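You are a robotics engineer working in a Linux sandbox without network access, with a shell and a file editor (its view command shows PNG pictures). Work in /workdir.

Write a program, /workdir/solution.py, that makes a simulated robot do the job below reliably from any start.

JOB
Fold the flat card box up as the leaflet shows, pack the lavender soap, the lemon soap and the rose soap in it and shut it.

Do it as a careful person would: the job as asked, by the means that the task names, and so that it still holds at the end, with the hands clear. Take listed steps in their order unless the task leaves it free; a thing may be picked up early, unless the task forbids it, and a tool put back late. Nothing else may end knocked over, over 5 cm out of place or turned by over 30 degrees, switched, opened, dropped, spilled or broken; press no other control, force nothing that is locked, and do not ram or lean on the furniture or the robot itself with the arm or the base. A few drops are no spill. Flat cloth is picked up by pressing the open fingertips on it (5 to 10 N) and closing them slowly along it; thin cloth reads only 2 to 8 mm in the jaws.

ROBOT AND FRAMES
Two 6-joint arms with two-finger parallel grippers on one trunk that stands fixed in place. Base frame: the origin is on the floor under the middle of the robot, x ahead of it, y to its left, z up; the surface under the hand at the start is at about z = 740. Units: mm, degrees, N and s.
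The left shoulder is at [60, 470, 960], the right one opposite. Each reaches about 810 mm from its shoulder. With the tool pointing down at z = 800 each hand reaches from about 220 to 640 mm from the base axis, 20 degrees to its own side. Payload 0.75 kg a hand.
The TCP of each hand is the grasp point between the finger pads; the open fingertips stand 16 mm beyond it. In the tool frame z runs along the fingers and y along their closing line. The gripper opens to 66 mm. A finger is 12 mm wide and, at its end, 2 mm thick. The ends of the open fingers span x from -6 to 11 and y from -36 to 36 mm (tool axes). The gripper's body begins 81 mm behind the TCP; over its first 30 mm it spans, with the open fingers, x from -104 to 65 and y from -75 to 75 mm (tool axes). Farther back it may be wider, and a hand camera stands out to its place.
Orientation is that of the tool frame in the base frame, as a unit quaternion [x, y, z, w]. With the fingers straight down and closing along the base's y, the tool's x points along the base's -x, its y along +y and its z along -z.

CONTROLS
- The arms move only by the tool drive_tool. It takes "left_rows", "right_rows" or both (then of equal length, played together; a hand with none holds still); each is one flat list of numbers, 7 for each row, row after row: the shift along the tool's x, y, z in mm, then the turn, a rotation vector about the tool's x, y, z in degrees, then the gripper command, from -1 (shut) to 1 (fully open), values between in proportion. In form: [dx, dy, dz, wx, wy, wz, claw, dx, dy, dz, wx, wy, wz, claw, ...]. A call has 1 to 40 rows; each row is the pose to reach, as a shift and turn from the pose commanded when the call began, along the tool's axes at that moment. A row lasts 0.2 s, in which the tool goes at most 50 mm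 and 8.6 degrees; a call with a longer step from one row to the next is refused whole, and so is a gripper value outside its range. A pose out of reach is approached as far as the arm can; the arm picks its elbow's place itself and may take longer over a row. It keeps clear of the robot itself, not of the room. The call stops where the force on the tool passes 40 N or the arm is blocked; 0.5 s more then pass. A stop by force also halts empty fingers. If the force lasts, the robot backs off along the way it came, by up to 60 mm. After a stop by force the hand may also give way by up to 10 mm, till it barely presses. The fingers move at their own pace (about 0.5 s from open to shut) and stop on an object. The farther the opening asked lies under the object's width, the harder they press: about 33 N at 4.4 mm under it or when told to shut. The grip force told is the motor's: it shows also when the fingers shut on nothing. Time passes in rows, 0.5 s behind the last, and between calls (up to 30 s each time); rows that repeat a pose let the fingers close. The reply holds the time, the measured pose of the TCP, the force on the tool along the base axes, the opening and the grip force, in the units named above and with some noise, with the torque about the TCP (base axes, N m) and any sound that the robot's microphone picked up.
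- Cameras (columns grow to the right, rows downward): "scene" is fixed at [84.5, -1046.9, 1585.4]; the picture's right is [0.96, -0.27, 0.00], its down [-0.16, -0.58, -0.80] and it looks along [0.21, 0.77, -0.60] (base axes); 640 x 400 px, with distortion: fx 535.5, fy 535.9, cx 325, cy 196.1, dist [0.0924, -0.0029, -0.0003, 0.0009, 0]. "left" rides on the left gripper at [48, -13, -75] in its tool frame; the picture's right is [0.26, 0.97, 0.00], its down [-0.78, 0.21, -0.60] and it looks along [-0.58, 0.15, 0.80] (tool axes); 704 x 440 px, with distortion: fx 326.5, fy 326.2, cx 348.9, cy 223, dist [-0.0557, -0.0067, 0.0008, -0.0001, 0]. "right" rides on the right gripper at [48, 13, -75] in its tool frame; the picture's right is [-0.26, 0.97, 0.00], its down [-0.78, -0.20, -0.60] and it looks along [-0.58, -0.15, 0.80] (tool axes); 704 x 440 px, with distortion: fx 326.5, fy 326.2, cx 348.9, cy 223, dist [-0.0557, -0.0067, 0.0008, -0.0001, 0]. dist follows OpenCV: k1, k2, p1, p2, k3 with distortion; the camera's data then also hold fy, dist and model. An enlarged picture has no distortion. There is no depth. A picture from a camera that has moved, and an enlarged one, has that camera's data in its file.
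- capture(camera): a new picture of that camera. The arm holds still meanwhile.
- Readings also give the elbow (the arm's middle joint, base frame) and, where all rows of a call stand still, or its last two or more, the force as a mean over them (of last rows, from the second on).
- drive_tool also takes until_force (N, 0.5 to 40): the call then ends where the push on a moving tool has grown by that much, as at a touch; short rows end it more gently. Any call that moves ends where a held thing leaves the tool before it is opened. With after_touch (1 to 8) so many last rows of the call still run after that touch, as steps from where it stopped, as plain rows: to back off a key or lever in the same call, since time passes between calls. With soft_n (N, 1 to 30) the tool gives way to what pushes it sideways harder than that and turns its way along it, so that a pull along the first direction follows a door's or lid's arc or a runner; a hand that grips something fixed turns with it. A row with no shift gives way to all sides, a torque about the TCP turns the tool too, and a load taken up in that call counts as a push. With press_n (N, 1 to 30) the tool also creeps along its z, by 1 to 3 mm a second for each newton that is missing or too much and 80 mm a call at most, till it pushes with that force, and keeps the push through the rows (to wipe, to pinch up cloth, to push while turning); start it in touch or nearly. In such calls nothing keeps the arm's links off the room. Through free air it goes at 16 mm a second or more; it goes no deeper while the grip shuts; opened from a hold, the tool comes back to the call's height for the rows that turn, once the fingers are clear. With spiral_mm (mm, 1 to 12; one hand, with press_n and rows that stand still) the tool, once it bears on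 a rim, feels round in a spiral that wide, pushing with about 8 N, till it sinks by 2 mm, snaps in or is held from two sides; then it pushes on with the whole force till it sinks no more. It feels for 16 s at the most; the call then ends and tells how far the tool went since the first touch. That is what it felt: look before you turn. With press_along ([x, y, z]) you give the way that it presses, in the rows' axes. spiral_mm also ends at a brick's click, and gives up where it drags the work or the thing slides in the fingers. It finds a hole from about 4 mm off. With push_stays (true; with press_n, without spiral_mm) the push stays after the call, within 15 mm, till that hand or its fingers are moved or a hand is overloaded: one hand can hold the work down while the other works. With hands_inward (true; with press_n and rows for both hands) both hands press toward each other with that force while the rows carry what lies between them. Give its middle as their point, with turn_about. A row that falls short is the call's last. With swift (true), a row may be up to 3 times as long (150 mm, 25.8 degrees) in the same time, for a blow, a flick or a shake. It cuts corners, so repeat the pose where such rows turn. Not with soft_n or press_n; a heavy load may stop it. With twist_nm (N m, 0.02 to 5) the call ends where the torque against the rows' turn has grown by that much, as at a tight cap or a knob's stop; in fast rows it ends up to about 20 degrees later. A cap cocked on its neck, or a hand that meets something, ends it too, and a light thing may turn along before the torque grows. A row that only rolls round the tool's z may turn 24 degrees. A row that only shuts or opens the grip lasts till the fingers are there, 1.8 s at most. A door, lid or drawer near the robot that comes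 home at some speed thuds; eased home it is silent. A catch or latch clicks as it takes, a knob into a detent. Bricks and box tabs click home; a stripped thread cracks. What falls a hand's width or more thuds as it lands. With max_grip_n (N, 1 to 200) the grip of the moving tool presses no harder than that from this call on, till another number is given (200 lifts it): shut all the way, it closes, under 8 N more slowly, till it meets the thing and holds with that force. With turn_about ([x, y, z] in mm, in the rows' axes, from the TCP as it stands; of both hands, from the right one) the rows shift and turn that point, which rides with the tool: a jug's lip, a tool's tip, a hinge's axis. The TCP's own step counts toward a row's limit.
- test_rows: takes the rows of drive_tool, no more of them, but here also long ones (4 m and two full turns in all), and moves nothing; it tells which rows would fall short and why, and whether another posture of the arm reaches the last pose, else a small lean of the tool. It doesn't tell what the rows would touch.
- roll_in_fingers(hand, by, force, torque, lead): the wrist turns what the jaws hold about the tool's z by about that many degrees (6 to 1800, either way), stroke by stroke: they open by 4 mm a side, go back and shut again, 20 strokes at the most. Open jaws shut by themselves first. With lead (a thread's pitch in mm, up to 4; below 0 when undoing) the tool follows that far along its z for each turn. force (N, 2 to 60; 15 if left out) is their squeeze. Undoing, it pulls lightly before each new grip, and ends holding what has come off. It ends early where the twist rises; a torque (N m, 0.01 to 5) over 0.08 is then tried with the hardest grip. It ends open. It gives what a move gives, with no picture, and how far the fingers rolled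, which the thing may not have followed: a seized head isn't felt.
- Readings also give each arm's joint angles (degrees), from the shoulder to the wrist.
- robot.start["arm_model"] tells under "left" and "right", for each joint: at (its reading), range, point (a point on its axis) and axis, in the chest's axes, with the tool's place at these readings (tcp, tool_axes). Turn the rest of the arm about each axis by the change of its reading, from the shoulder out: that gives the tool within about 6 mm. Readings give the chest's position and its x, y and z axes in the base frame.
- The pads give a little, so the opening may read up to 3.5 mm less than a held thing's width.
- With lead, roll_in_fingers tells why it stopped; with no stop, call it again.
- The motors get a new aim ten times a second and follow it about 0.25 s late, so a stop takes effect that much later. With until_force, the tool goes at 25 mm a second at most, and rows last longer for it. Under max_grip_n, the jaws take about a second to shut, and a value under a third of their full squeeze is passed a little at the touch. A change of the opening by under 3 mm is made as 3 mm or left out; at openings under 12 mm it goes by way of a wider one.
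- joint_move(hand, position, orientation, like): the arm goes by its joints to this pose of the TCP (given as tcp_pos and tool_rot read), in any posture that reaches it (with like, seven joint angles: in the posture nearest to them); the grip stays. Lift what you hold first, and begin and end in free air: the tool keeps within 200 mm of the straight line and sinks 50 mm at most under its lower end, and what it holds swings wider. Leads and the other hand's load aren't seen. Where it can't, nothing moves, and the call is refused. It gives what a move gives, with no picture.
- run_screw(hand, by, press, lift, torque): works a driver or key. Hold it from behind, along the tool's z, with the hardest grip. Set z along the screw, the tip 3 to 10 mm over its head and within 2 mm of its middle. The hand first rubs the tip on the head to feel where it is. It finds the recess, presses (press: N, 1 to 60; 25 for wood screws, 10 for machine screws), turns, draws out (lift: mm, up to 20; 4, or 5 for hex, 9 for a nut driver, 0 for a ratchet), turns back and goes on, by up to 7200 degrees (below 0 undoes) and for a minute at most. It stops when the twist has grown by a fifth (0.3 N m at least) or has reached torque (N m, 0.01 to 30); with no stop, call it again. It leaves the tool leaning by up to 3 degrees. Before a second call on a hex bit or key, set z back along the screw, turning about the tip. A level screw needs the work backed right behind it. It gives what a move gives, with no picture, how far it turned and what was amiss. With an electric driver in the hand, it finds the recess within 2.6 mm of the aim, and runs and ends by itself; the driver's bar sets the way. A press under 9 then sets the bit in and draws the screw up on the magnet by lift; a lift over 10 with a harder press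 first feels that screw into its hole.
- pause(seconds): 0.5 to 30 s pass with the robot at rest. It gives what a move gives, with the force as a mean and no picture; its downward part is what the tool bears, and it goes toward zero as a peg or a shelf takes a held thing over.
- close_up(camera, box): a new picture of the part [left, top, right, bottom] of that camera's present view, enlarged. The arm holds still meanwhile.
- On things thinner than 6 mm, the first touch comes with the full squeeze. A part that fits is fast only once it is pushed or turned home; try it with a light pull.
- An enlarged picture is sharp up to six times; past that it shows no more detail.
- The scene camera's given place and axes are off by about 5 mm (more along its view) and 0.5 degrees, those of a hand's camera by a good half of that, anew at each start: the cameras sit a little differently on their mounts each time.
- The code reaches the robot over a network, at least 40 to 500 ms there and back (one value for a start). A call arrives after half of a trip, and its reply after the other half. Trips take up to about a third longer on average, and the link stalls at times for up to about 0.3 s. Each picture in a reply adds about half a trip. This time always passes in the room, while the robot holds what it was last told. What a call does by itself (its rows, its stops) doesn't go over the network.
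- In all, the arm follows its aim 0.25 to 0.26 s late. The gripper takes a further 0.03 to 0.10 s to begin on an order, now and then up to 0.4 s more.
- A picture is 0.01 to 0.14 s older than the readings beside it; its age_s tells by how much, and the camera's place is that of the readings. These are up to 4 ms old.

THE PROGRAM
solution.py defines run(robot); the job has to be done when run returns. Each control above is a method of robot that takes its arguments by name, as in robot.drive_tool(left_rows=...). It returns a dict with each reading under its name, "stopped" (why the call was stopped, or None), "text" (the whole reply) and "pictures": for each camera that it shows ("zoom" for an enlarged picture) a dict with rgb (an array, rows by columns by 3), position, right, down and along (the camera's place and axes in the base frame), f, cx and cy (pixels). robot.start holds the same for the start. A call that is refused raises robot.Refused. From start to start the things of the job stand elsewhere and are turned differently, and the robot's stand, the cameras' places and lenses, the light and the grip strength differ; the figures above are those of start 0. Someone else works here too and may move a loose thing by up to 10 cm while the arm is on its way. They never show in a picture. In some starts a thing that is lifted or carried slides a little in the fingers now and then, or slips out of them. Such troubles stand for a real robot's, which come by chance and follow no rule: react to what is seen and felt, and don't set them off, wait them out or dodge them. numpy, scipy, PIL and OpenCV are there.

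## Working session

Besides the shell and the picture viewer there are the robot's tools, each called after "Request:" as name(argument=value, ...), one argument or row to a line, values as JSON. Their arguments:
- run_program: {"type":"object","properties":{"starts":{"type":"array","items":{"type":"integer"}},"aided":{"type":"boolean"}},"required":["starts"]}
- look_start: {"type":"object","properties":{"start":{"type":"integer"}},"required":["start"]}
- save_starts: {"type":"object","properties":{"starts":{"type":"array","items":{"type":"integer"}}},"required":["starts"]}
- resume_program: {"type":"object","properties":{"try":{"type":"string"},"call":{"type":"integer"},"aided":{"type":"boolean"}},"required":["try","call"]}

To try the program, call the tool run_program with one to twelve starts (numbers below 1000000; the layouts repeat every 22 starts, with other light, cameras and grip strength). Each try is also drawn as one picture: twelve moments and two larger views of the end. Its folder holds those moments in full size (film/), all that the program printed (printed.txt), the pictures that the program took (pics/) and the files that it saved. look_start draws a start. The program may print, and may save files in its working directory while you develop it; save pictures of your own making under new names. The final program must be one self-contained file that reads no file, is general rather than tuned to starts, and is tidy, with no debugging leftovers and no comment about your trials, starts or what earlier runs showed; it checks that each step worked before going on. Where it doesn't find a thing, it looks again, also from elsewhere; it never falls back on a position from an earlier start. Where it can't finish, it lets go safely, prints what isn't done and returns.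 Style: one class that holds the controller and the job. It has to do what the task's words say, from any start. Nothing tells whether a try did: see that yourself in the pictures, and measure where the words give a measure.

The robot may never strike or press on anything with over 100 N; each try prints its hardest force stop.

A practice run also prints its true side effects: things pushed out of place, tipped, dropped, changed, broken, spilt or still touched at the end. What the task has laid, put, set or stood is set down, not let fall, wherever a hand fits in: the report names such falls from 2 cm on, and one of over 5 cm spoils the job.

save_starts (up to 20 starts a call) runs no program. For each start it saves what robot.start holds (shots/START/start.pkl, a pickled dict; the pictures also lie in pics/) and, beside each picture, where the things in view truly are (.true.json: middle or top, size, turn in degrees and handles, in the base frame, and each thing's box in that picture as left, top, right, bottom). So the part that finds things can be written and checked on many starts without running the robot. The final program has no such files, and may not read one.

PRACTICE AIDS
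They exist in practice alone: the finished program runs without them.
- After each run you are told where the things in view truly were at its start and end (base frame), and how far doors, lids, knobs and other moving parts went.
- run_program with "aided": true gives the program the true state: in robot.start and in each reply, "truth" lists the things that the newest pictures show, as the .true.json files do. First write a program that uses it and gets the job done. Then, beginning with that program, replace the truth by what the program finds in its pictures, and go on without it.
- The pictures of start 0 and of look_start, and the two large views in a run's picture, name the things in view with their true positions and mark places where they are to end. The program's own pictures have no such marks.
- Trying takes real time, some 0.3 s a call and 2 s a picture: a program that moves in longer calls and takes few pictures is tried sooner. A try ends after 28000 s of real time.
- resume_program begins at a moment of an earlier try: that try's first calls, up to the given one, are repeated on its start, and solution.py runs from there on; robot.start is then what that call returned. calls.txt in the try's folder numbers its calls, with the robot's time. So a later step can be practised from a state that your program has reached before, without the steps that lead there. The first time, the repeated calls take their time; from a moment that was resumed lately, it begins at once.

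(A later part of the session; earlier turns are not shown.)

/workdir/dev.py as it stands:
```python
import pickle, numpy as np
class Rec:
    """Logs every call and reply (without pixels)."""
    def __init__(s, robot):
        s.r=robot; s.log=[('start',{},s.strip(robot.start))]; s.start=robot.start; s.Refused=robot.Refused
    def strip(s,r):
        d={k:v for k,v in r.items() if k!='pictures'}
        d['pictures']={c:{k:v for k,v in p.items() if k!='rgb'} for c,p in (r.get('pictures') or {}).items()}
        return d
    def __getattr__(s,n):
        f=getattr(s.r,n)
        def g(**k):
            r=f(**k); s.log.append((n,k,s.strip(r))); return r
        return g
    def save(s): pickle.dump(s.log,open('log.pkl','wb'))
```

```bash
cd /workdir && cat lg.sh; for s in 158 168 170 173 175; do grep -A14 '>> 15' runs/079_start$s/log.txt | cut -c1-420 | head -8; done; echo; grep -A30 '>> 15' runs/079_start172/log.txt | cut -c1-420; grep -n "def note" -A8 devj.py
```

```text
#!/bin/bash
# lg.sh run [from-step [to-step]]
f=/workdir/runs/$1/log.txt; [ -f $f ] || f=/workdir/runs/$1/printed.txt
sed 's/np.int64(\([0-9]*\))/\1/g' $f | awk -v a="${2:-0}" -v b="${3:-99}" '/^>> /{s=$2} s>=a&&s<=b' | grep -v '^checkpoint\|^$' | cut -c1-${W:-170}
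>> 15 shut the lid real 2051 cpu 70
  ['bw', 'lid'] m 10 right hold [-0. 93. 20.] tilt 0 k [   0. -292.  102.] q [ 30.   7. 113.  55.  50.  -5.] call 339
   fit [234, 232, 232] {} [1.9 2.3 0.5]
 7:-2/-1/6 9:-1/-2/5 14:3/-0/6 18:0/-0/9 22:-1/-0/8 30:-0/-1/8 42:-1/-1/10 54:-0/-1/12 65:1/-1/11 73:-0/-1/10
 86:-1/-0/7 89:0/-0/7 89:-0/-0/8   fit [158, 278, 278, 279] {'lid': 87} [-4.2 -2.5 -0.3]
 T [360.0, -17.0, 741.0] 2.0 tilt 0 s+ 89 s- 91 fe- 90 be+ 90 be- 90 wt 81 bw 87 lid 93 w+ 90 w- 91
 M [352.9 -19.6 741.4   2.1] s+ 85 s- 93 fe+ 90 fe- 90 be+ 90 be- 90 fw 90 wt 90 iw 90 bw 90 lid 87 w+ 90 w- 90 flap 76 t 1035.7 call 370
  soaps {'lavender': ([394.0, -56.0, 754.0], 93.0, 0), 'lemon': ([321.0, -61.0, 754.0], -87.0, 0), 'rose': ([358.0, 23.0, 754.0], -178.0, 0)}
>> 15 shut the lid real 2187 cpu 103
  ['bw', 'lid'] m 10 right hold [-0. 93. 20.] tilt 0 k [   0. -297.   91.] q [ 28.  11. 109.  53.  56.  -9.] call 364
   fit [286, 271, 277] {} [-0.5  0.3  0.1]
 7:-3/-2/6 10:0/-1/7 15:1/-1/6 19:1/-1/10 22:0/-0/10 30:-0/-1/9 42:-0/-1/9 54:-0/-1/10 65:0/-1/11 73:-0/-1/11
 86:1/0/5 89:-0/0/5 89:-0/0/4   fit [273, 273, 272, 277] {'lid': 90} [ 0.3 -1.  -0.2]
 T [353.0, -25.0, 741.0] 7.0 tilt 0 s+ 89 s- 91 fe- 90 be+ 90 be- 90 wt 80 bw 87 lid 93 w+ 89 w- 89 flap 86
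 M [356.5 -24.1 739.9   6.9] s+ 88 s- 92 fe+ 90 fe- 90 be+ 90 be- 90 fw 90 wt 90 iw 90 bw 90 lid 90 w+ 90 w- 90 flap 76 t 1119.3 call 395
  soaps {'lavender': ([350.0, 17.0, 754.0], -174.0, 0), 'lemon': ([390.0, -62.0, 754.0], -81.0, 0), 'rose': ([318.0, -68.0, 754.0], -84.0, 0)}
>> 15 shut the lid real 1960 cpu 55
  ['bw', 'lid'] m 10 right hold [ 0. 93. 20.] tilt 0 k [ -30. -286.  111.] q [ 22.   6. 115.  52.  62. -16.] call 338
   fit [141, 142, 142] {} [-1.3 -3.   0.7]
 7:-3/-1/7 9:-1/-2/6 13:2/-1/4 17:1/-1/8 21:0/-1/10 30:-1/-1/8 42:-0/-1/9 54:0/-1/9 65:-0/-1/10 73:1/-1/9
 86:1/1/4 89:-1/0/5 89:-1/-1/2   fit [261, 279, 283, 276] {'lid': 85} [ 1.1  2.4 -0.6]
 T [344.0, -66.0, 741.0] 12.0 tilt 0 s+ 90 s- 91 fe- 90 be+ 89 be- 90 wt 81 bw 87 lid 93 w+ 88 w- 91 flap 86
 M [351.3 -65.6 742.   11.8] s+ 92 s- 93 fe+ 90 fe- 90 be+ 90 be- 90 fw 90 wt 90 iw 90 bw 90 lid 85 w+ 90 w- 90 flap 76 t 954.6 call 369
  soaps {'lavender': ([314.0, -111.0, 754.0], -77.0, 0), 'lemon': ([383.0, -103.0, 754.0], -80.0, 0), 'rose': ([334.0, -27.0, 754.0], -168.0, 0)}
>> 15 shut the lid real 1969 cpu 55
  ['bw', 'lid'] m 10 right hold [-0. 93. 20.] tilt 0 k [   0. -278.  123.] q [ 25.   8. 112.  54.  54.  -8.] call 334
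   fit [146, 146, 146] {} [ 1.3 -0.9 -0.3]
 7:-2/-1/6 9:0/-1/5 12:1/-0/6 17:1/-0/9 20:-1/-1/9 30:1/-0/9 42:-1/-1/10 54:0/-1/10 65:-1/-1/11 73:-0/-2/10
 86:-1/-0/7 89:-0/-0/5 89:-1/-1/4   fit [296, 297, 305, 306] {'lid': 89} [-0.8 -0.9  0.2]
 T [370.0, -48.0, 741.0] 2.0 tilt 0 s+ 91 s- 90 fe- 90 be+ 90 be- 89 wt 82 bw 87 lid 93 w+ 89 w- 89 flap 86
 M [371.4 -47.6 740.8   2.3] s+ 92 s- 93 fe+ 90 fe- 90 be+ 90 be- 90 fw 90 wt 90 iw 90 bw 90 lid 89 w+ 90 w- 90 flap 76 t 966.6 call 365
  soaps {'lavender': ([332.0, -90.0, 754.0], -88.0, 0), 'lemon': ([402.0, -91.0, 754.0], -89.0, 0), 'rose': ([367.0, -11.0, 754.0], -179.0, 0)}
>> 15 shut the lid real 2032 cpu 64
  ['bw', 'lid'] m 10 right hold [ 0. 93. 20.] tilt 0 k [   0. -281.  120.] q [ 30.   7. 114.  55.  49.  -5.] call 332
   fit [170, 167, 170] {} [-1.2  0.9  0.4]
 7:-2/-1/5 9:0/-1/6 13:-0/-1/5 17:1/-0/8 20:-1/-1/9 30:-1/-1/8 42:1/-1/10 54:0/-1/9 65:0/-1/10 73:1/-0/11
 86:-2/-1/10 89:-2/-2/7 89:-1/-2/3   fit [410, 412, 405, 401] {'lid': 85} [ 0.5 -1.4 -0.6]
 T [357.0, -22.0, 741.0] 0.0 tilt 0 s+ 90 s- 91 be+ 89 be- 90 wt 82 iw 97 bw 87 lid 93 w+ 90 w- 91 flap 86
 M [357.  -23.1 738.8   0.7] s+ 90 s- 93 fe+ 90 fe- 90 be+ 90 be- 90 fw 90 wt 90 iw 90 bw 90 lid 85 w+ 90 w- 90 flap 76 t 1020.6 call 363
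  soaps {'lavender': ([323.0, -62.0, 754.0], 92.0, 0), 'lemon': ([389.0, -63.0, 754.0], -91.0, 0), 'rose': ([353.0, 16.0, 754.0], -179.0, 0)}

>> 15 shut the lid real 1994 cpu 55
  ['bw', 'lid'] m 10 right hold [ 0. 93. 20.] tilt 0 k [   0. -283.  117.] q [ 26.   8. 113.  54.  53.  -8.] call 338
   fit [178, 178, 178] {} [-2.  -1.4  0.1]
 7:-2/-1/6 9:-0/-1/6 13:0/-1/6 17:-0/-1/8 21:-0/-1/8 30:0/-1/9 42:1/-1/10 54:11/7/19 65:27/8/36  ! 969.3 stopped in row 3 (right hand): the force on the tool passed its limit at 40 N (the readings are from after the stop); the commanded pose is now the measured one {}

Trouble: stopped in row 3 (right hand): the force on the tool passed its limit at 40 N (the readings are from after the stop); the commanded pose is now the measured one
 T! [377.0, 8.0, 741.0] 2.0 tilt 0 s+ 89 s- 89 be+ 93 be- 93 wt 81 iw 98 bw 91 lid 40 w+ 89 w- 78 flap 77
 M! [367.5 -44.6 740.5   2.4] s+ 90 s- 94 fe+ 90 fe- 90 be+ 90 be- 90 fw 90 wt 90 iw 90 bw 90 lid 65 w+ 90 w- 90 flap 76 t 969.3 call 356
  soaps {'lavender': ([339.0, -41.0, 754.0], -89.0, 0), 'lemon': ([413.0, -41.0, 754.0], 92.0, 0), 'rose': ([377.0, 43.0, 754.0], -178.0, 0)}
   fit [107, 132, 162, 147] {'bw': 2, 'lid': 54} [13.2  8.5 -0.3]
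  ['bw', 'lid'] m 10 right hold [-0. 93. 20.] tilt 0 k [   0. -147.  181.] q [ 34.  19. 107.  60.  44. -10.] call 361

Trouble: the left hand does not hold the card as it should
 T! [377.0, 14.0, 741.0] 1.0 tilt 0 s+ 89 s- 89 fe+ 90 fe- 90 be+ 89 be- 90 fw 90 wt 81 iw 98 bw 42
 M! [380.4 -35.5 740.5   2.2] s+ 90 s- 94 fe+ 90 fe- 90 be+ 90 be- 90 fw 90 wt 90 iw 90 bw 2 lid 54 w+ 90 w- 90 flap 76 t 994.9 call 365
  soaps {'lavender': ([338.0, -35.0, 754.0], -89.0, 0), 'lemon': ([412.0, -35.0, 754.0], 91.0, 0), 'rose': ([380.0, 36.0, 754.0], -177.0, 0)}
   fit [50, 88, 179, 85] {'bw': 43, 'lid': 18} [-3.6 44.2  0.7]
carry left [383.9 -32.6] 3.149324890879139
   fit [173, 173, 174] {} [ 7.6 -4.  -0.4]
  ['bw', 'lid'] m 10 right hold [-0. 93. 20.] tilt 0 k [  -0. -125.  203.] q [ 36.  22. 100.  56.  45.  -4.] call 376
   fit [208, 203, 203] {} [-2.8 -3.3 -0.2]
 19:-2/-1/5 24:-2/-2/9 27:0/-1/10 31:2/-1/9 42:0/-0/9 54:12/7/18 65:24/8/33  ! 1073.5 stopped in row 3 (right hand): the force on the tool passed its limit at 40 N (the readings are from after the stop); the commanded pose is now the measured one {}

Trouble: stopped in row 3 (right hand): the force on the tool passed its limit at 40 N (the readings are from after the stop); the commanded pose is now the measured one
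 T! [402.0, 20.0, 741.0] -1.0 tilt 0 s+ 89 s- 88 be+ 90 be- 90 wt 80 iw 99 bw 90 lid 41 w+ 89 w- 76 flap 76
 M! [389.1 -39.6 740.5   2.5] s+ 90 s- 94 fe+ 90 fe- 90 be+ 90 be- 90 fw 90 wt 90 iw 90 bw 90 lid 65 w+ 90 w- 90 flap 76 t 1073.5 call 392
  soaps {'lavender': ([362.0, -32.0, 754.0], -91.0, 0), 'lemon': ([436.0, -32.0, 754.0], 90.0, 0), 'rose': ([407.0, 37.0, 754.0], -178.0, 0)}
   fit [88, 104, 122, 131] {'bw': 45, 'lid': 22} [19.  63.2 -4.3]
carry left [390.8 -15.2] 4.839201832373059
   fit [203, 196, 196] {} [ 1.1 -4.8 -0.2]
  ['bw', 'lid'] m 10 right hold [ 0. 93. 20.] tilt 0 k [  -0. -127.  202.] q [37. 25. 96. 55. 47. -3.] call 404
42:def note(s,hand,key,extra):
43-    d=apply(inv(s.box)@s.tool(hand),TIP)-apply(key.pose,TIP)
44-    print('   ',{k[:7]:round(v) for k,v in key.angles.items()},'err',d,'extra %.1f'%extra,'F',np.array(s.reply[hand+'_contact_force'])@s.box[:3,:3],'hold',apply(inv(s.box)@s.tool(OTHER[hand]),TIP))
45-    if getattr(s,'watch',None) and key.angles and int(list(key.angles.values())[0]) in s.watch[2]: s.zoom(*s.watch[:2])
46-Dev.note=note
47-def upright(j,h,x,y):
48-    p=apply(j.box,[x,y,CARD]); return inv(j.box)@tip_at(p,pointing(heading(p-SHOULDER[h]),0,0))
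49-def descr(j,p):
50-    print('plan',round(p.margin,1),p.hand,'hold',apply(p.hold,TIP),'tilt %.0f'%np.degrees(np.arccos(-p.hold[2,2])),'q',j.ik(p.hand,j.box@p.keys[len(p.keys)//2].pose),j.ik(OTHER[p.hand],j.box@p.hold))
```

```bash
cd /workdir && grep -n "class Trouble" -B22 -A8 src/1_geo.py && grep -n "self.folded" src/*.py
```

```text
211-# A step: its optional lists of keys, each with the spots to hold the floor at (none: the box is held
212-# by a wall), the panels that move, and the hinges whose angles are in doubt if it fails.
213-Step = namedtuple('Step', 'options moving hinges')
214-# One way of doing a step: the working hand and its keys, and how the other hand holds the card.
215-Plan = namedtuple('Plan', 'margin hand keys hold pinch hinges', defaults=[0., None, None, None, False, ()])
216-UP = np.array([0, 0, 1.])
217-
218-
219-def tip_at(point, orientation, gap=0., finger=0):
220-    """The tool's pose that puts one fingertip (+1 or -1), or the spot between them, at a point."""
221-    pose = orientation.copy()
222-    pose[..., :3, 3] = point - orientation[..., :3, :3] @ (TIP + [0, finger * gap / 2, 0])
223-    return pose
224-
225-
226-# Ways to grip a soap, tilted along it and leaning across it, and how awkward each is.
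227-GRIPS, GRIP_EFFORTS = map(np.array, zip(*[
228-    (rz(end) @ tip_at([0, 0, 6.5 + abs(lean) / 4 - SOAP[2]], rx(lean) @ pointing(0, tilt, flip)), tilt + 3 * abs(lean))
229-    for tilt, lean, end, flip in product((0, 14, 25, 34), (0, 7, -7, 13, -13), (0, 180), (0, 180))]))
230-STEEP, BACKED = GRIPS[GRIP_EFFORTS == 0], shift(0, 0, -65)
231-
232-
233:class Trouble(Exception):
234-    """A step could not be made as planned."""
235-
236-
237-class NoPath(Trouble):
238-    """A hand cannot get to where it is wanted."""
239-
240-
src/2_ctl.py:28:        self.folded = set()                                 # the ears and wings that are done
src/9_job.py:29:                         [name, PANELS[name].parent], [name]) for name in EARS if name not in self.folded))
src/9_job.py:30:        self.folded.add(self.doubtful[-1])
src/9_job.py:60:                                [name, 'flap', 'lid'], ['back wall', name]) for name in WINGS if name not in self.folded))
src/9_job.py:62:        self.folded.add(self.doubtful[-1])
```

```bash
cd /workdir && sed -n 195,212p src/1_geo.py && cat src/2_ctl.py
```

```text
SOAP, BOARD, LIFT = np.array([75, 46, 22.]), 10., 65.
SLOTS = [shift(x, y, CARD + SOAP[2]) @ rz(turn) for x, y, turn in (
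    (35, -41, 90), (-35, -41, 90), (0, 40, 0), (0, 45, 0), (-35, 36, 90), (35, 36, 90), (0, 36, 90), (0, -41, 90),
    (0, -42, 0), (45, -41, 90), (-45, -41, 90))]
HUES = {'lavender': (58, 28, -.85), 'lemon': (-87, 19, -.5), 'rose': (8, 34, -.55)}

# A picture without distortion, its camera, and its pixels sorted by colour.
View = namedtuple('View', 'rgb lens pose warmth table card')
# A waypoint: the tool's pose, the opening, and the force that the fingertips are to exert.
Way = namedtuple('Way', 'pose gap force', defaults=[(0., 0., 0.)])
# A waypoint in the box's frame, with its speed (none: a rest), the hinges' angles there, the
# direction in which a lag is to be made up by more force, the limit of the jaws' squeeze, the angle
# by which the other hand tips the box forward meanwhile, whether that hand still holds the box, and
# the range in which the jaws' opening has to lie.
Key = namedtuple('Key', 'pose gap force speed angles track squeeze tip held grip',
                 defaults=[(0., 0., 0.), 60., {}, None, 200., 0., True, None])
# A step: its optional lists of keys, each with the spots to hold the floor at (none: the box is held
# by a wall), the panels that move, and the hinges whose angles are in doubt if it fails.
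class BoxPacker:
    """The controller of the two arms and the job."""

    def __init__(self, robot):
        self.robot = robot
        self.joints = {}                                    # as read
        self.clicks = 0                                     # heard so far
        self.read(robot.start)
        self.offset = {h: np.zeros(6) for h in HANDS}       # true joint angles less those read
        self.mount0 = {h: inv(self.fk(h, self.joints[h])) @ self.camera_pose(robot.start['pictures'][h])
                       for h in HANDS}
        self.mount = dict(self.mount0)
        self.squint = np.eye(4)                             # how the scene camera is turned from its given axes
        self.optics = {h: (self.lens(robot.start['pictures'][h]), robot.start['pictures'][h]['rgb'].shape[1::-1])
                       for h in HANDS}
        self.aim = dict(self.joints)                        # where the joints are wanted
        self.commanded = {h: self.fk(h, self.joints[h]) for h in HANDS}
        self.unsure = set()                                 # hands whose commanded pose a stop has changed
        self.slip = {h: np.zeros(6) for h in HANDS}         # which way each joint moved last
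        self.gap = {h: OPEN for h in HANDS}
        self.force = {h: np.zeros(3) for h in HANDS}
        self.holding = {}                                   # the poses in which hands hold the card
        self.pinching = dict.fromkeys(HANDS, False)         # whether they do so by a wall
        self.box = shift(0, 0, TABLE)
        self.angles = dict.fromkeys(NAMES, 0.)
        self.watched = False                                # whether it was seen since it was last free or worked on
        self.looker = 'left'                                # the hand that saw it last
        self.folded = set()                                 # the ears and wings that are done
        self.doubtful = ()                                  # the hinges that are being worked on
        self.top = self.room = self.tall = None             # maps of the distance from the table's edge and things on it
        self.lean = np.zeros(3)                             # how far the leaflet recedes for each mm of height
        self.soaps = {}                                     # the poses of their tops, as last seen
        self.packed = {}                                    # the same in the box's frame, once they lie in it
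        self.load = None                                    # the hand that holds a soap, and where it took it
        self.order = list(HUES)
        self.again = 0                                      # how often the present step has failed
        self.random = np.random.default_rng(0)

    # ------------------------------------------------------------------ kinematics

    @staticmethod
    def links(hand, q):
        """The frames of the six joints and of the tool."""
        s = SIGN[hand]
        frames = [shift(*SHOULDER[hand]) @ rz(s * q[..., 0])]
        for step in (ry(q[..., 1]), shift(*UPPER_ARM) @ ry(q[..., 2]), shift(0, 0, FOREARM) @ rz(s * q[..., 3]),
                     ry(q[..., 4]), rz(s * q[..., 5]), shift(0, 0, WRIST)):
            frames.append(frames[-1] @ step)
        return frames

    def fk(self, hand, q):
        return self.links(hand, q)[-1]

    @staticmethod
    def ik(hand, pose):
        """Joint angles with the elbow up and the wrist bent down; NaN where out of reach."""
        s, upper = SIGN[hand], np.linalg.norm(UPPER_ARM)
        wrist = pose[..., :3, 3] - pose[..., :3, 2] * WRIST - SHOULDER[hand]
        cos = ((wrist ** 2).sum(-1) - upper ** 2 - FOREARM ** 2) / (2 * upper * FOREARM)
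        bend = np.arccos(np.where(abs(cos) <= 1, cos, np.nan))
        crank = np.arctan2(UPPER_ARM[0], UPPER_ARM[2])
        q2 = np.degrees(np.arctan2(np.hypot(wrist[..., 0], wrist[..., 1]), wrist[..., 2]) - crank
                        - np.arctan2(FOREARM * np.sin(bend), upper + FOREARM * np.cos(bend)))
        q3 = np.degrees(bend + crank)
        w = ry(-q2 - q3) @ rz(-heading(wrist)) @ pose
        return np.stack([s * heading(wrist), q2, q3, s * heading(w[..., :2, 2]),
                         np.degrees(np.arccos(np.clip(w[..., 2, 2], -1, 1))),
                         s * heading(w[..., 2, :2] * [-1, 1])], -1)

    def yielding(self, hand, q, force):
        """How far the soft joints give under a force that the fingertips exert."""
        frames, s = self.links(hand, q), SIGN[hand]
        axes = np.stack([k * f[..., :3, i] for f, i, k in zip(frames, (2, 1, 1, 2, 1, 2), (s, 1, 1, s, 1, s))], -2)
        arms = apply(frames[-1], TIP)[..., None, :] - np.stack([f[..., :3, 3] for f in frames[:6]], -2)
        return (np.cross(axes, arms) * np.asarray(force)[..., None, :]).sum(-1) / 1000 / JOINT_STIFFNESS

    @staticmethod
    def sag(q):
        return np.array([0, -.43 - np.sin(np.radians(q[1] + 11.2)), -.55, 0, 0, 0])

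    def tool(self, hand):
        """Where the tool truly is."""
        return self.fk(hand, self.joints[hand] + self.offset[hand])

    def wanted(self, hand):
        return self.aim[hand] + self.offset[hand]

    # ------------------------------------------------------------------ driving the arms

    def read(self, reply):
        self.reply = reply
        self.clicks += reply.get('heard', '').count('click')
        for hand in HANDS:
            coarse = np.delete(np.array(reply[hand + '_joint angles'], float), 2)
            pose = shift(*reply[hand + '_tcp_pos'])
            pose[:3, :3] = Rotation.from_quat(reply[hand + '_tool_rot']).as_matrix()
            fine = self.ik(hand, pose)
            self.joints[hand] = fine if abs(fine - coarse).max() < 1 else coarse

    def settle(self, hand, q):
        """Commands true joint angles outright, so that the commanded pose is known again."""
        q = q - self.offset[hand]
        pose = self.fk(hand, q + self.sag(q))
        self.read(self.robot.joint_move(hand=hand, position=list(pose[:3, 3]), like=list(np.insert(q, 2, 0)),
                                        orientation=list(Rotation.from_matrix(pose[:3, :3]).as_quat())))
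        self.commanded[hand], self.aim[hand], self.force[hand] = pose, q, np.zeros(3)
        self.slip[hand] = np.clip((q - self.joints[hand]) / JOINT_FRICTION, -1, 1)
        self.unsure.discard(hand)

    def move(self, paths, speed=60., turn=30., **options):
        """Moves each hand in straight lines through its waypoints, all hands in step."""
        now = {h: Way(self.fk(h, self.wanted(h)), self.gap[h], self.force[h]) for h in paths}
        rows = []
        for k in range(max(map(len, paths.values()))):
            goal = {h: path[min(k, len(path) - 1)] for h, path in paths.items()}
            steps = 1
            for h in paths:
                d = to_vector(inv(now[h].pose) @ goal[h].pose)
                steps = max(steps, 5 * np.linalg.norm(d[:3]) / speed, 5 * np.linalg.norm(d[3:]) / turn,
                            abs(goal[h].gap - now[h].gap) / 20,
                            np.linalg.norm(np.subtract(goal[h].force, now[h].force)) / 2.5)
            for t in np.linspace(0, 1, int(np.ceil(steps - .01)) + 1)[1:]:
                rows.append({h: (self.ik(h, blend(now[h].pose, goal[h].pose, t)),
                                 now[h].gap + t * (goal[h].gap - now[h].gap),
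                                 now[h].force + t * np.subtract(goal[h].force, now[h].force)) for h in paths})
            now = goal
        self.play(rows, **options)

    def play(self, rows, **options):
        """Drives through rows of (true joint angles, opening, force), making up for sag, friction and give."""
        hands = list(rows[0])
        if not all(((q > JOINT_MIN) & (q < JOINT_MAX)).all() for row in rows for q, _, _ in row.values()):
            raise Trouble('a move is out of reach')
        goals = []
        for row in rows:
            goals.append({})
            for h, (true, self.gap[h], self.force[h]) in row.items():
                q = true - self.offset[h]
                self.slip[h] = np.clip(self.slip[h] + (q - self.aim[h]) / .08, -1, 1)
                self.aim[h] = q
                goals[-1][h] = self.fk(h, q + self.sag(q) + JOINT_FRICTION * self.slip[h]
                                       + self.yielding(h, true, self.force[h])), self.gap[h]
        while goals:
            goals = self.drive(goals, options)

    def drive(self, goals, options):
        """Sends as many rows of (commanded pose, opening) as one call takes, and returns the others."""
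        hands, last, rows = list(goals[0]), self.commanded, []
        for goal in goals:
            d = np.array([to_vector(inv(last[h]) @ goal[h][0]) for h in hands])
            parts = int(max(np.linalg.norm(d[:, :3], axis=1).max() / 48, np.linalg.norm(d[:, 3:], axis=1).max() / 8.3))
            rows += [{h: (blend(last[h], goal[h][0], t), goal[h][1]) for h in hands}
                     for t in np.linspace(0, 1, parts + 2)[1:]]
            last = {h: goal[h][0] for h in hands}
        flat = {h + '_rows': [round(float(v), 4) for row in rows[:40] for v in
                              (*to_vector(inv(self.commanded[h]) @ row[h][0]), np.clip(2 * row[h][1] / OPEN - 1, -1, 1))]
                for h in hands}
        self.read(self.robot.drive_tool(**flat, **options))
        why = self.reply['stopped'] or next((v for k, v in self.reply.items() if 'out of reach' in k), None)
        if not why:
            self.commanded.update({h: rows[:40][-1][h][0] for h in hands})
            return rows[40:]
        self.commanded.update({h: self.fk(h, self.joints[h] + .7 * self.sag(self.joints[h])) for h in hands})
        self.unsure.update(hands)
        if slipped := re.search(r'row (\d+).*left the tool', why):
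            return rows[int(slipped[1]):] or rows[-1:]
        for h in hands:
            self.aim[h], self.force[h] = self.joints[h], np.zeros(3)
        raise Trouble(why)

    # ------------------------------------------------------------------ keeping clear

    def panel_frames(self, box=None, **angles):
        """Each panel's frame: its hinge's frame, turned with the panel."""
        angles = {**self.angles, **angles}
        frames = {'floor': (self.box if box is None else box) @ HINGE['floor']}
        for name in NAMES[1:]:
            frames[name] = frames[PANELS[name].parent] @ LINK[name] @ ry(-angles[name])
        return frames

    def spheres(self, hand, q, gap):
        """Centres and radii of spheres that fill an arm: fingers, palm, then the links."""
        frames = self.links(hand, q)
        own = np.vstack([FINGERS, PALM, CUFF])
        spread = np.zeros((len(own), 3))
        spread[:len(FINGERS), 1] = np.sign(FINGERS[:, 1]) / 2
        centres = apply(frames[-1], own[:, :3] + spread * np.asarray(gap)[..., None, None])
        return np.concatenate([centres, apply(frames[2], SLEEVE[:, :3]), apply(frames[1], ARM[:, :3])], -2), RADII

    def off_robot(self, hand, q):
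        """How far an arm keeps from the robot's plate and its own shoulder, truly and as the robot reckons."""
        centres, radii = self.spheres(hand, np.array([q, q - self.offset[hand]]), OPEN)
        ahead = centres[..., 0] - PLATE_FRONT
        above = np.maximum(centres[..., 2] - PLATE_TOP, PLATE_BOTTOM - centres[..., 2])
        plate = np.hypot(np.maximum(ahead, 0), np.maximum(above, 0)) + np.minimum(np.maximum(ahead, above), 0)
        plate[1] -= 4
        shoulder = np.linalg.norm(centres - np.clip(centres, SHOULDER[hand] - 130 * UP, SHOULDER[hand]), axis=-1) - 90
        return (np.minimum(plate, shoulder) - radii).min((0, -1))

    def clearance(self, hand, q, gap, panels=None, tips=0):
        """How far an arm keeps from the robot, the table, things on it and the given panels.

        So many spheres at the fingers' ends may touch the table and the panels."""
        centres, radii = self.spheres(hand, q, gap)
        height = centres[..., 2] - self.box[2, 3]
        room = np.max([self.lookup(self.tall, centres), self.lookup(self.tall, centres - height[..., None] * self.lean),
                       height - TALLEST], axis=0)
        room[..., tips:] = np.minimum(room, height)[..., tips:]
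        for pose in self.soaps.values():
            room[..., tips:] = np.minimum(room, self.off_soap(pose, centres))[..., tips:]
        for name, frame in (panels or {}).items():
            local, (low, high) = apply(inv(frame), centres[..., tips:, :]), EXTENT[NAMES.index(name)]
            room[..., tips:] = np.minimum(room[..., tips:], np.linalg.norm(
                local - np.clip(local, low, high), axis=-1) - CARD / 2)
        return np.minimum((room - radii).min(-1), self.off_robot(hand, q))

    @staticmethod
    def off_soap(top, points):
        return np.linalg.norm(np.maximum(abs(apply(inv(top), points) + SOAP[2] / 2 * UP) - SOAP / 2, 0), axis=-1)

    @staticmethod
    def between(a, b, links_only=False):
        """The room between the spheres of two arms."""
        a, b = a.astype(np.float32), b.astype(np.float32)
        square = (a ** 2).sum(-1)[..., None] + (b ** 2).sum(-1)[..., None, :] - 2 * a @ np.swapaxes(b, -1, -2)
        room = np.sqrt(np.maximum(square, 0)) - (RADII + RADII[:, None]).astype(np.float32)
        if links_only:
            room[..., :len(FINGERS) + len(PALM), :len(FINGERS) + len(PALM)] = np.inf
        return room.min((-1, -2))

    def apart(self, hand, q, gap):
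        """How far an arm keeps from the other one, truly and as the robot reckons."""
        other = OTHER[hand]
        true = self.between(self.spheres(hand, q, gap)[0], self.spheres(other, self.wanted(other), self.gap[other])[0])
        reckoned = self.between(self.spheres(hand, q - self.offset[hand], OPEN)[0],
                                self.spheres(other, self.ik(other, self.commanded[other]), OPEN)[0], links_only=True)
        return np.fmin(true, reckoned + 6)

    @staticmethod
    def ease(q):
        """How far joint angles keep from their limits and from awkward postures, scaled to compare with mm."""
        low, high = np.array([-120, -90, 26, -140, 14, -172]), np.array([120, 68, 172, 140, 122, 172])
        return np.nan_to_num((np.minimum(q - low, high - q) * [2, 4, 1.5, 1, 1.2, 2]).min(-1), nan=-99)

    def travel(self, hand, way):
        """Takes a free hand to a waypoint by a path in joint space that touches nothing."""
        if hand in self.unsure:
            with suppress(self.robot.Refused):
                self.settle(hand, self.wanted(hand))
        panels, start, goal = self.panel_frames(), self.wanted(hand), self.ik(hand, way.pose)

        def room(q, gap):
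            return np.minimum(self.clearance(hand, q, gap, panels), self.apart(hand, q, gap))

        if self.gap[hand] != way.gap and room(start, way.gap) < min(12, room(start, self.gap[hand]) - 1):
            gap = self.gap[hand]
        else:
            gap = way.gap
        ends = room(np.array([start, goal]), gap) - 3
        nodes = [start, goal, self.ik(hand, self.park_pose(hand))]
        for q, rise in product((start, goal), (50, 110, 200)):
            nodes.append(self.ik(hand, shift(0, 0, rise) @ self.fk(hand, q)))
        nodes = np.array(nodes)
        nodes = np.vstack([nodes, nodes[self.random.integers(len(nodes), size=120)]
                           + self.random.normal(size=(120, 6)) * [15, 15, 15, 15, 15, 50]])
        usable = (self.ease(nodes) > 0) & (room(nodes, gap) > 20)
        usable[:2] = True
        nodes = nodes[usable]

        def free(a, b):
            q = np.linspace(nodes[a], nodes[b], int(abs(nodes[a] - nodes[b]).max() / 2) + 3)
            middles = self.fk(hand, q)[:, :3, 3]
            needed = np.min([end + np.linalg.norm(middles - self.fk(hand, nodes[i])[:3, 3], axis=1) / 8
                             for i, end in enumerate(ends)], axis=0)
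            return (room(q, gap) > np.minimum(needed, 20)).all()

        def length(a, b):
            return np.linalg.norm((nodes[a] - nodes[b]) * [2, 2, 1.5, 1, 1, 1]) + 10

        queue, seen = [(0., 0., [0])], set()
        while queue:
            _, cost, path = heapq.heappop(queue)
            if path[-1] in seen or len(path) > 1 and not free(*path[-2:]):
                continue
            if path[-1] == 1:
                break
            seen.add(path[-1])
            for n in set(range(len(nodes))) - seen:
                more = cost + length(path[-1], n)
                heapq.heappush(queue, (more + length(n, 1), more, path + [n]))
        else:
            raise NoPath(f'the {hand} hand finds no free path')
        rows = []
        for a, b in zip(nodes[path], nodes[path[1:]]):
            poses = self.fk(hand, np.linspace(a, b, 11))
            d = np.array([to_vector(step) for step in inv(poses[:-1]) @ poses[1:]])
            steps = max(np.linalg.norm(d[:, :3], axis=1).max() / 4.2, np.linalg.norm(d[:, 3:], axis=1).max() / .75)
            rows += [*np.linspace(a, b, int(steps) + 2)[1:], b]
        self.play([{hand: (q, gap, np.zeros(3))} for q in rows] + [{hand: (goal, way.gap, np.zeros(3))}])

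    @staticmethod
    def park_pose(hand):
        return shift(340, -440 * SIGN[hand], 1060) @ pointing(10 * SIGN[hand], 0, 0)

    def park(self, *hands):
        """Takes hands out of the way, the higher one first; a free hand that bars the path goes too."""
        def leave(hand):
            if abs(self.wanted(hand) - self.ik(hand, self.park_pose(hand))).max() > 1:
                self.travel(hand, Way(self.park_pose(hand), self.gap[hand]))

        for hand in sorted(hands, key=lambda hand: -self.tool(hand)[2, 3]):
            try:
                leave(hand)
            except NoPath:
                if OTHER[hand] in self.holding:
                    raise
                leave(OTHER[hand])
                leave(hand)

    @staticmethod
    def lookup(grid, points):
        """A map's values under points."""
        index = np.moveaxis(np.nan_to_num(points[..., :2] - MAP[0, 0, :2]), -1, 0) / CELL
        return map_coordinates(grid, index, order=1, mode='nearest')
```

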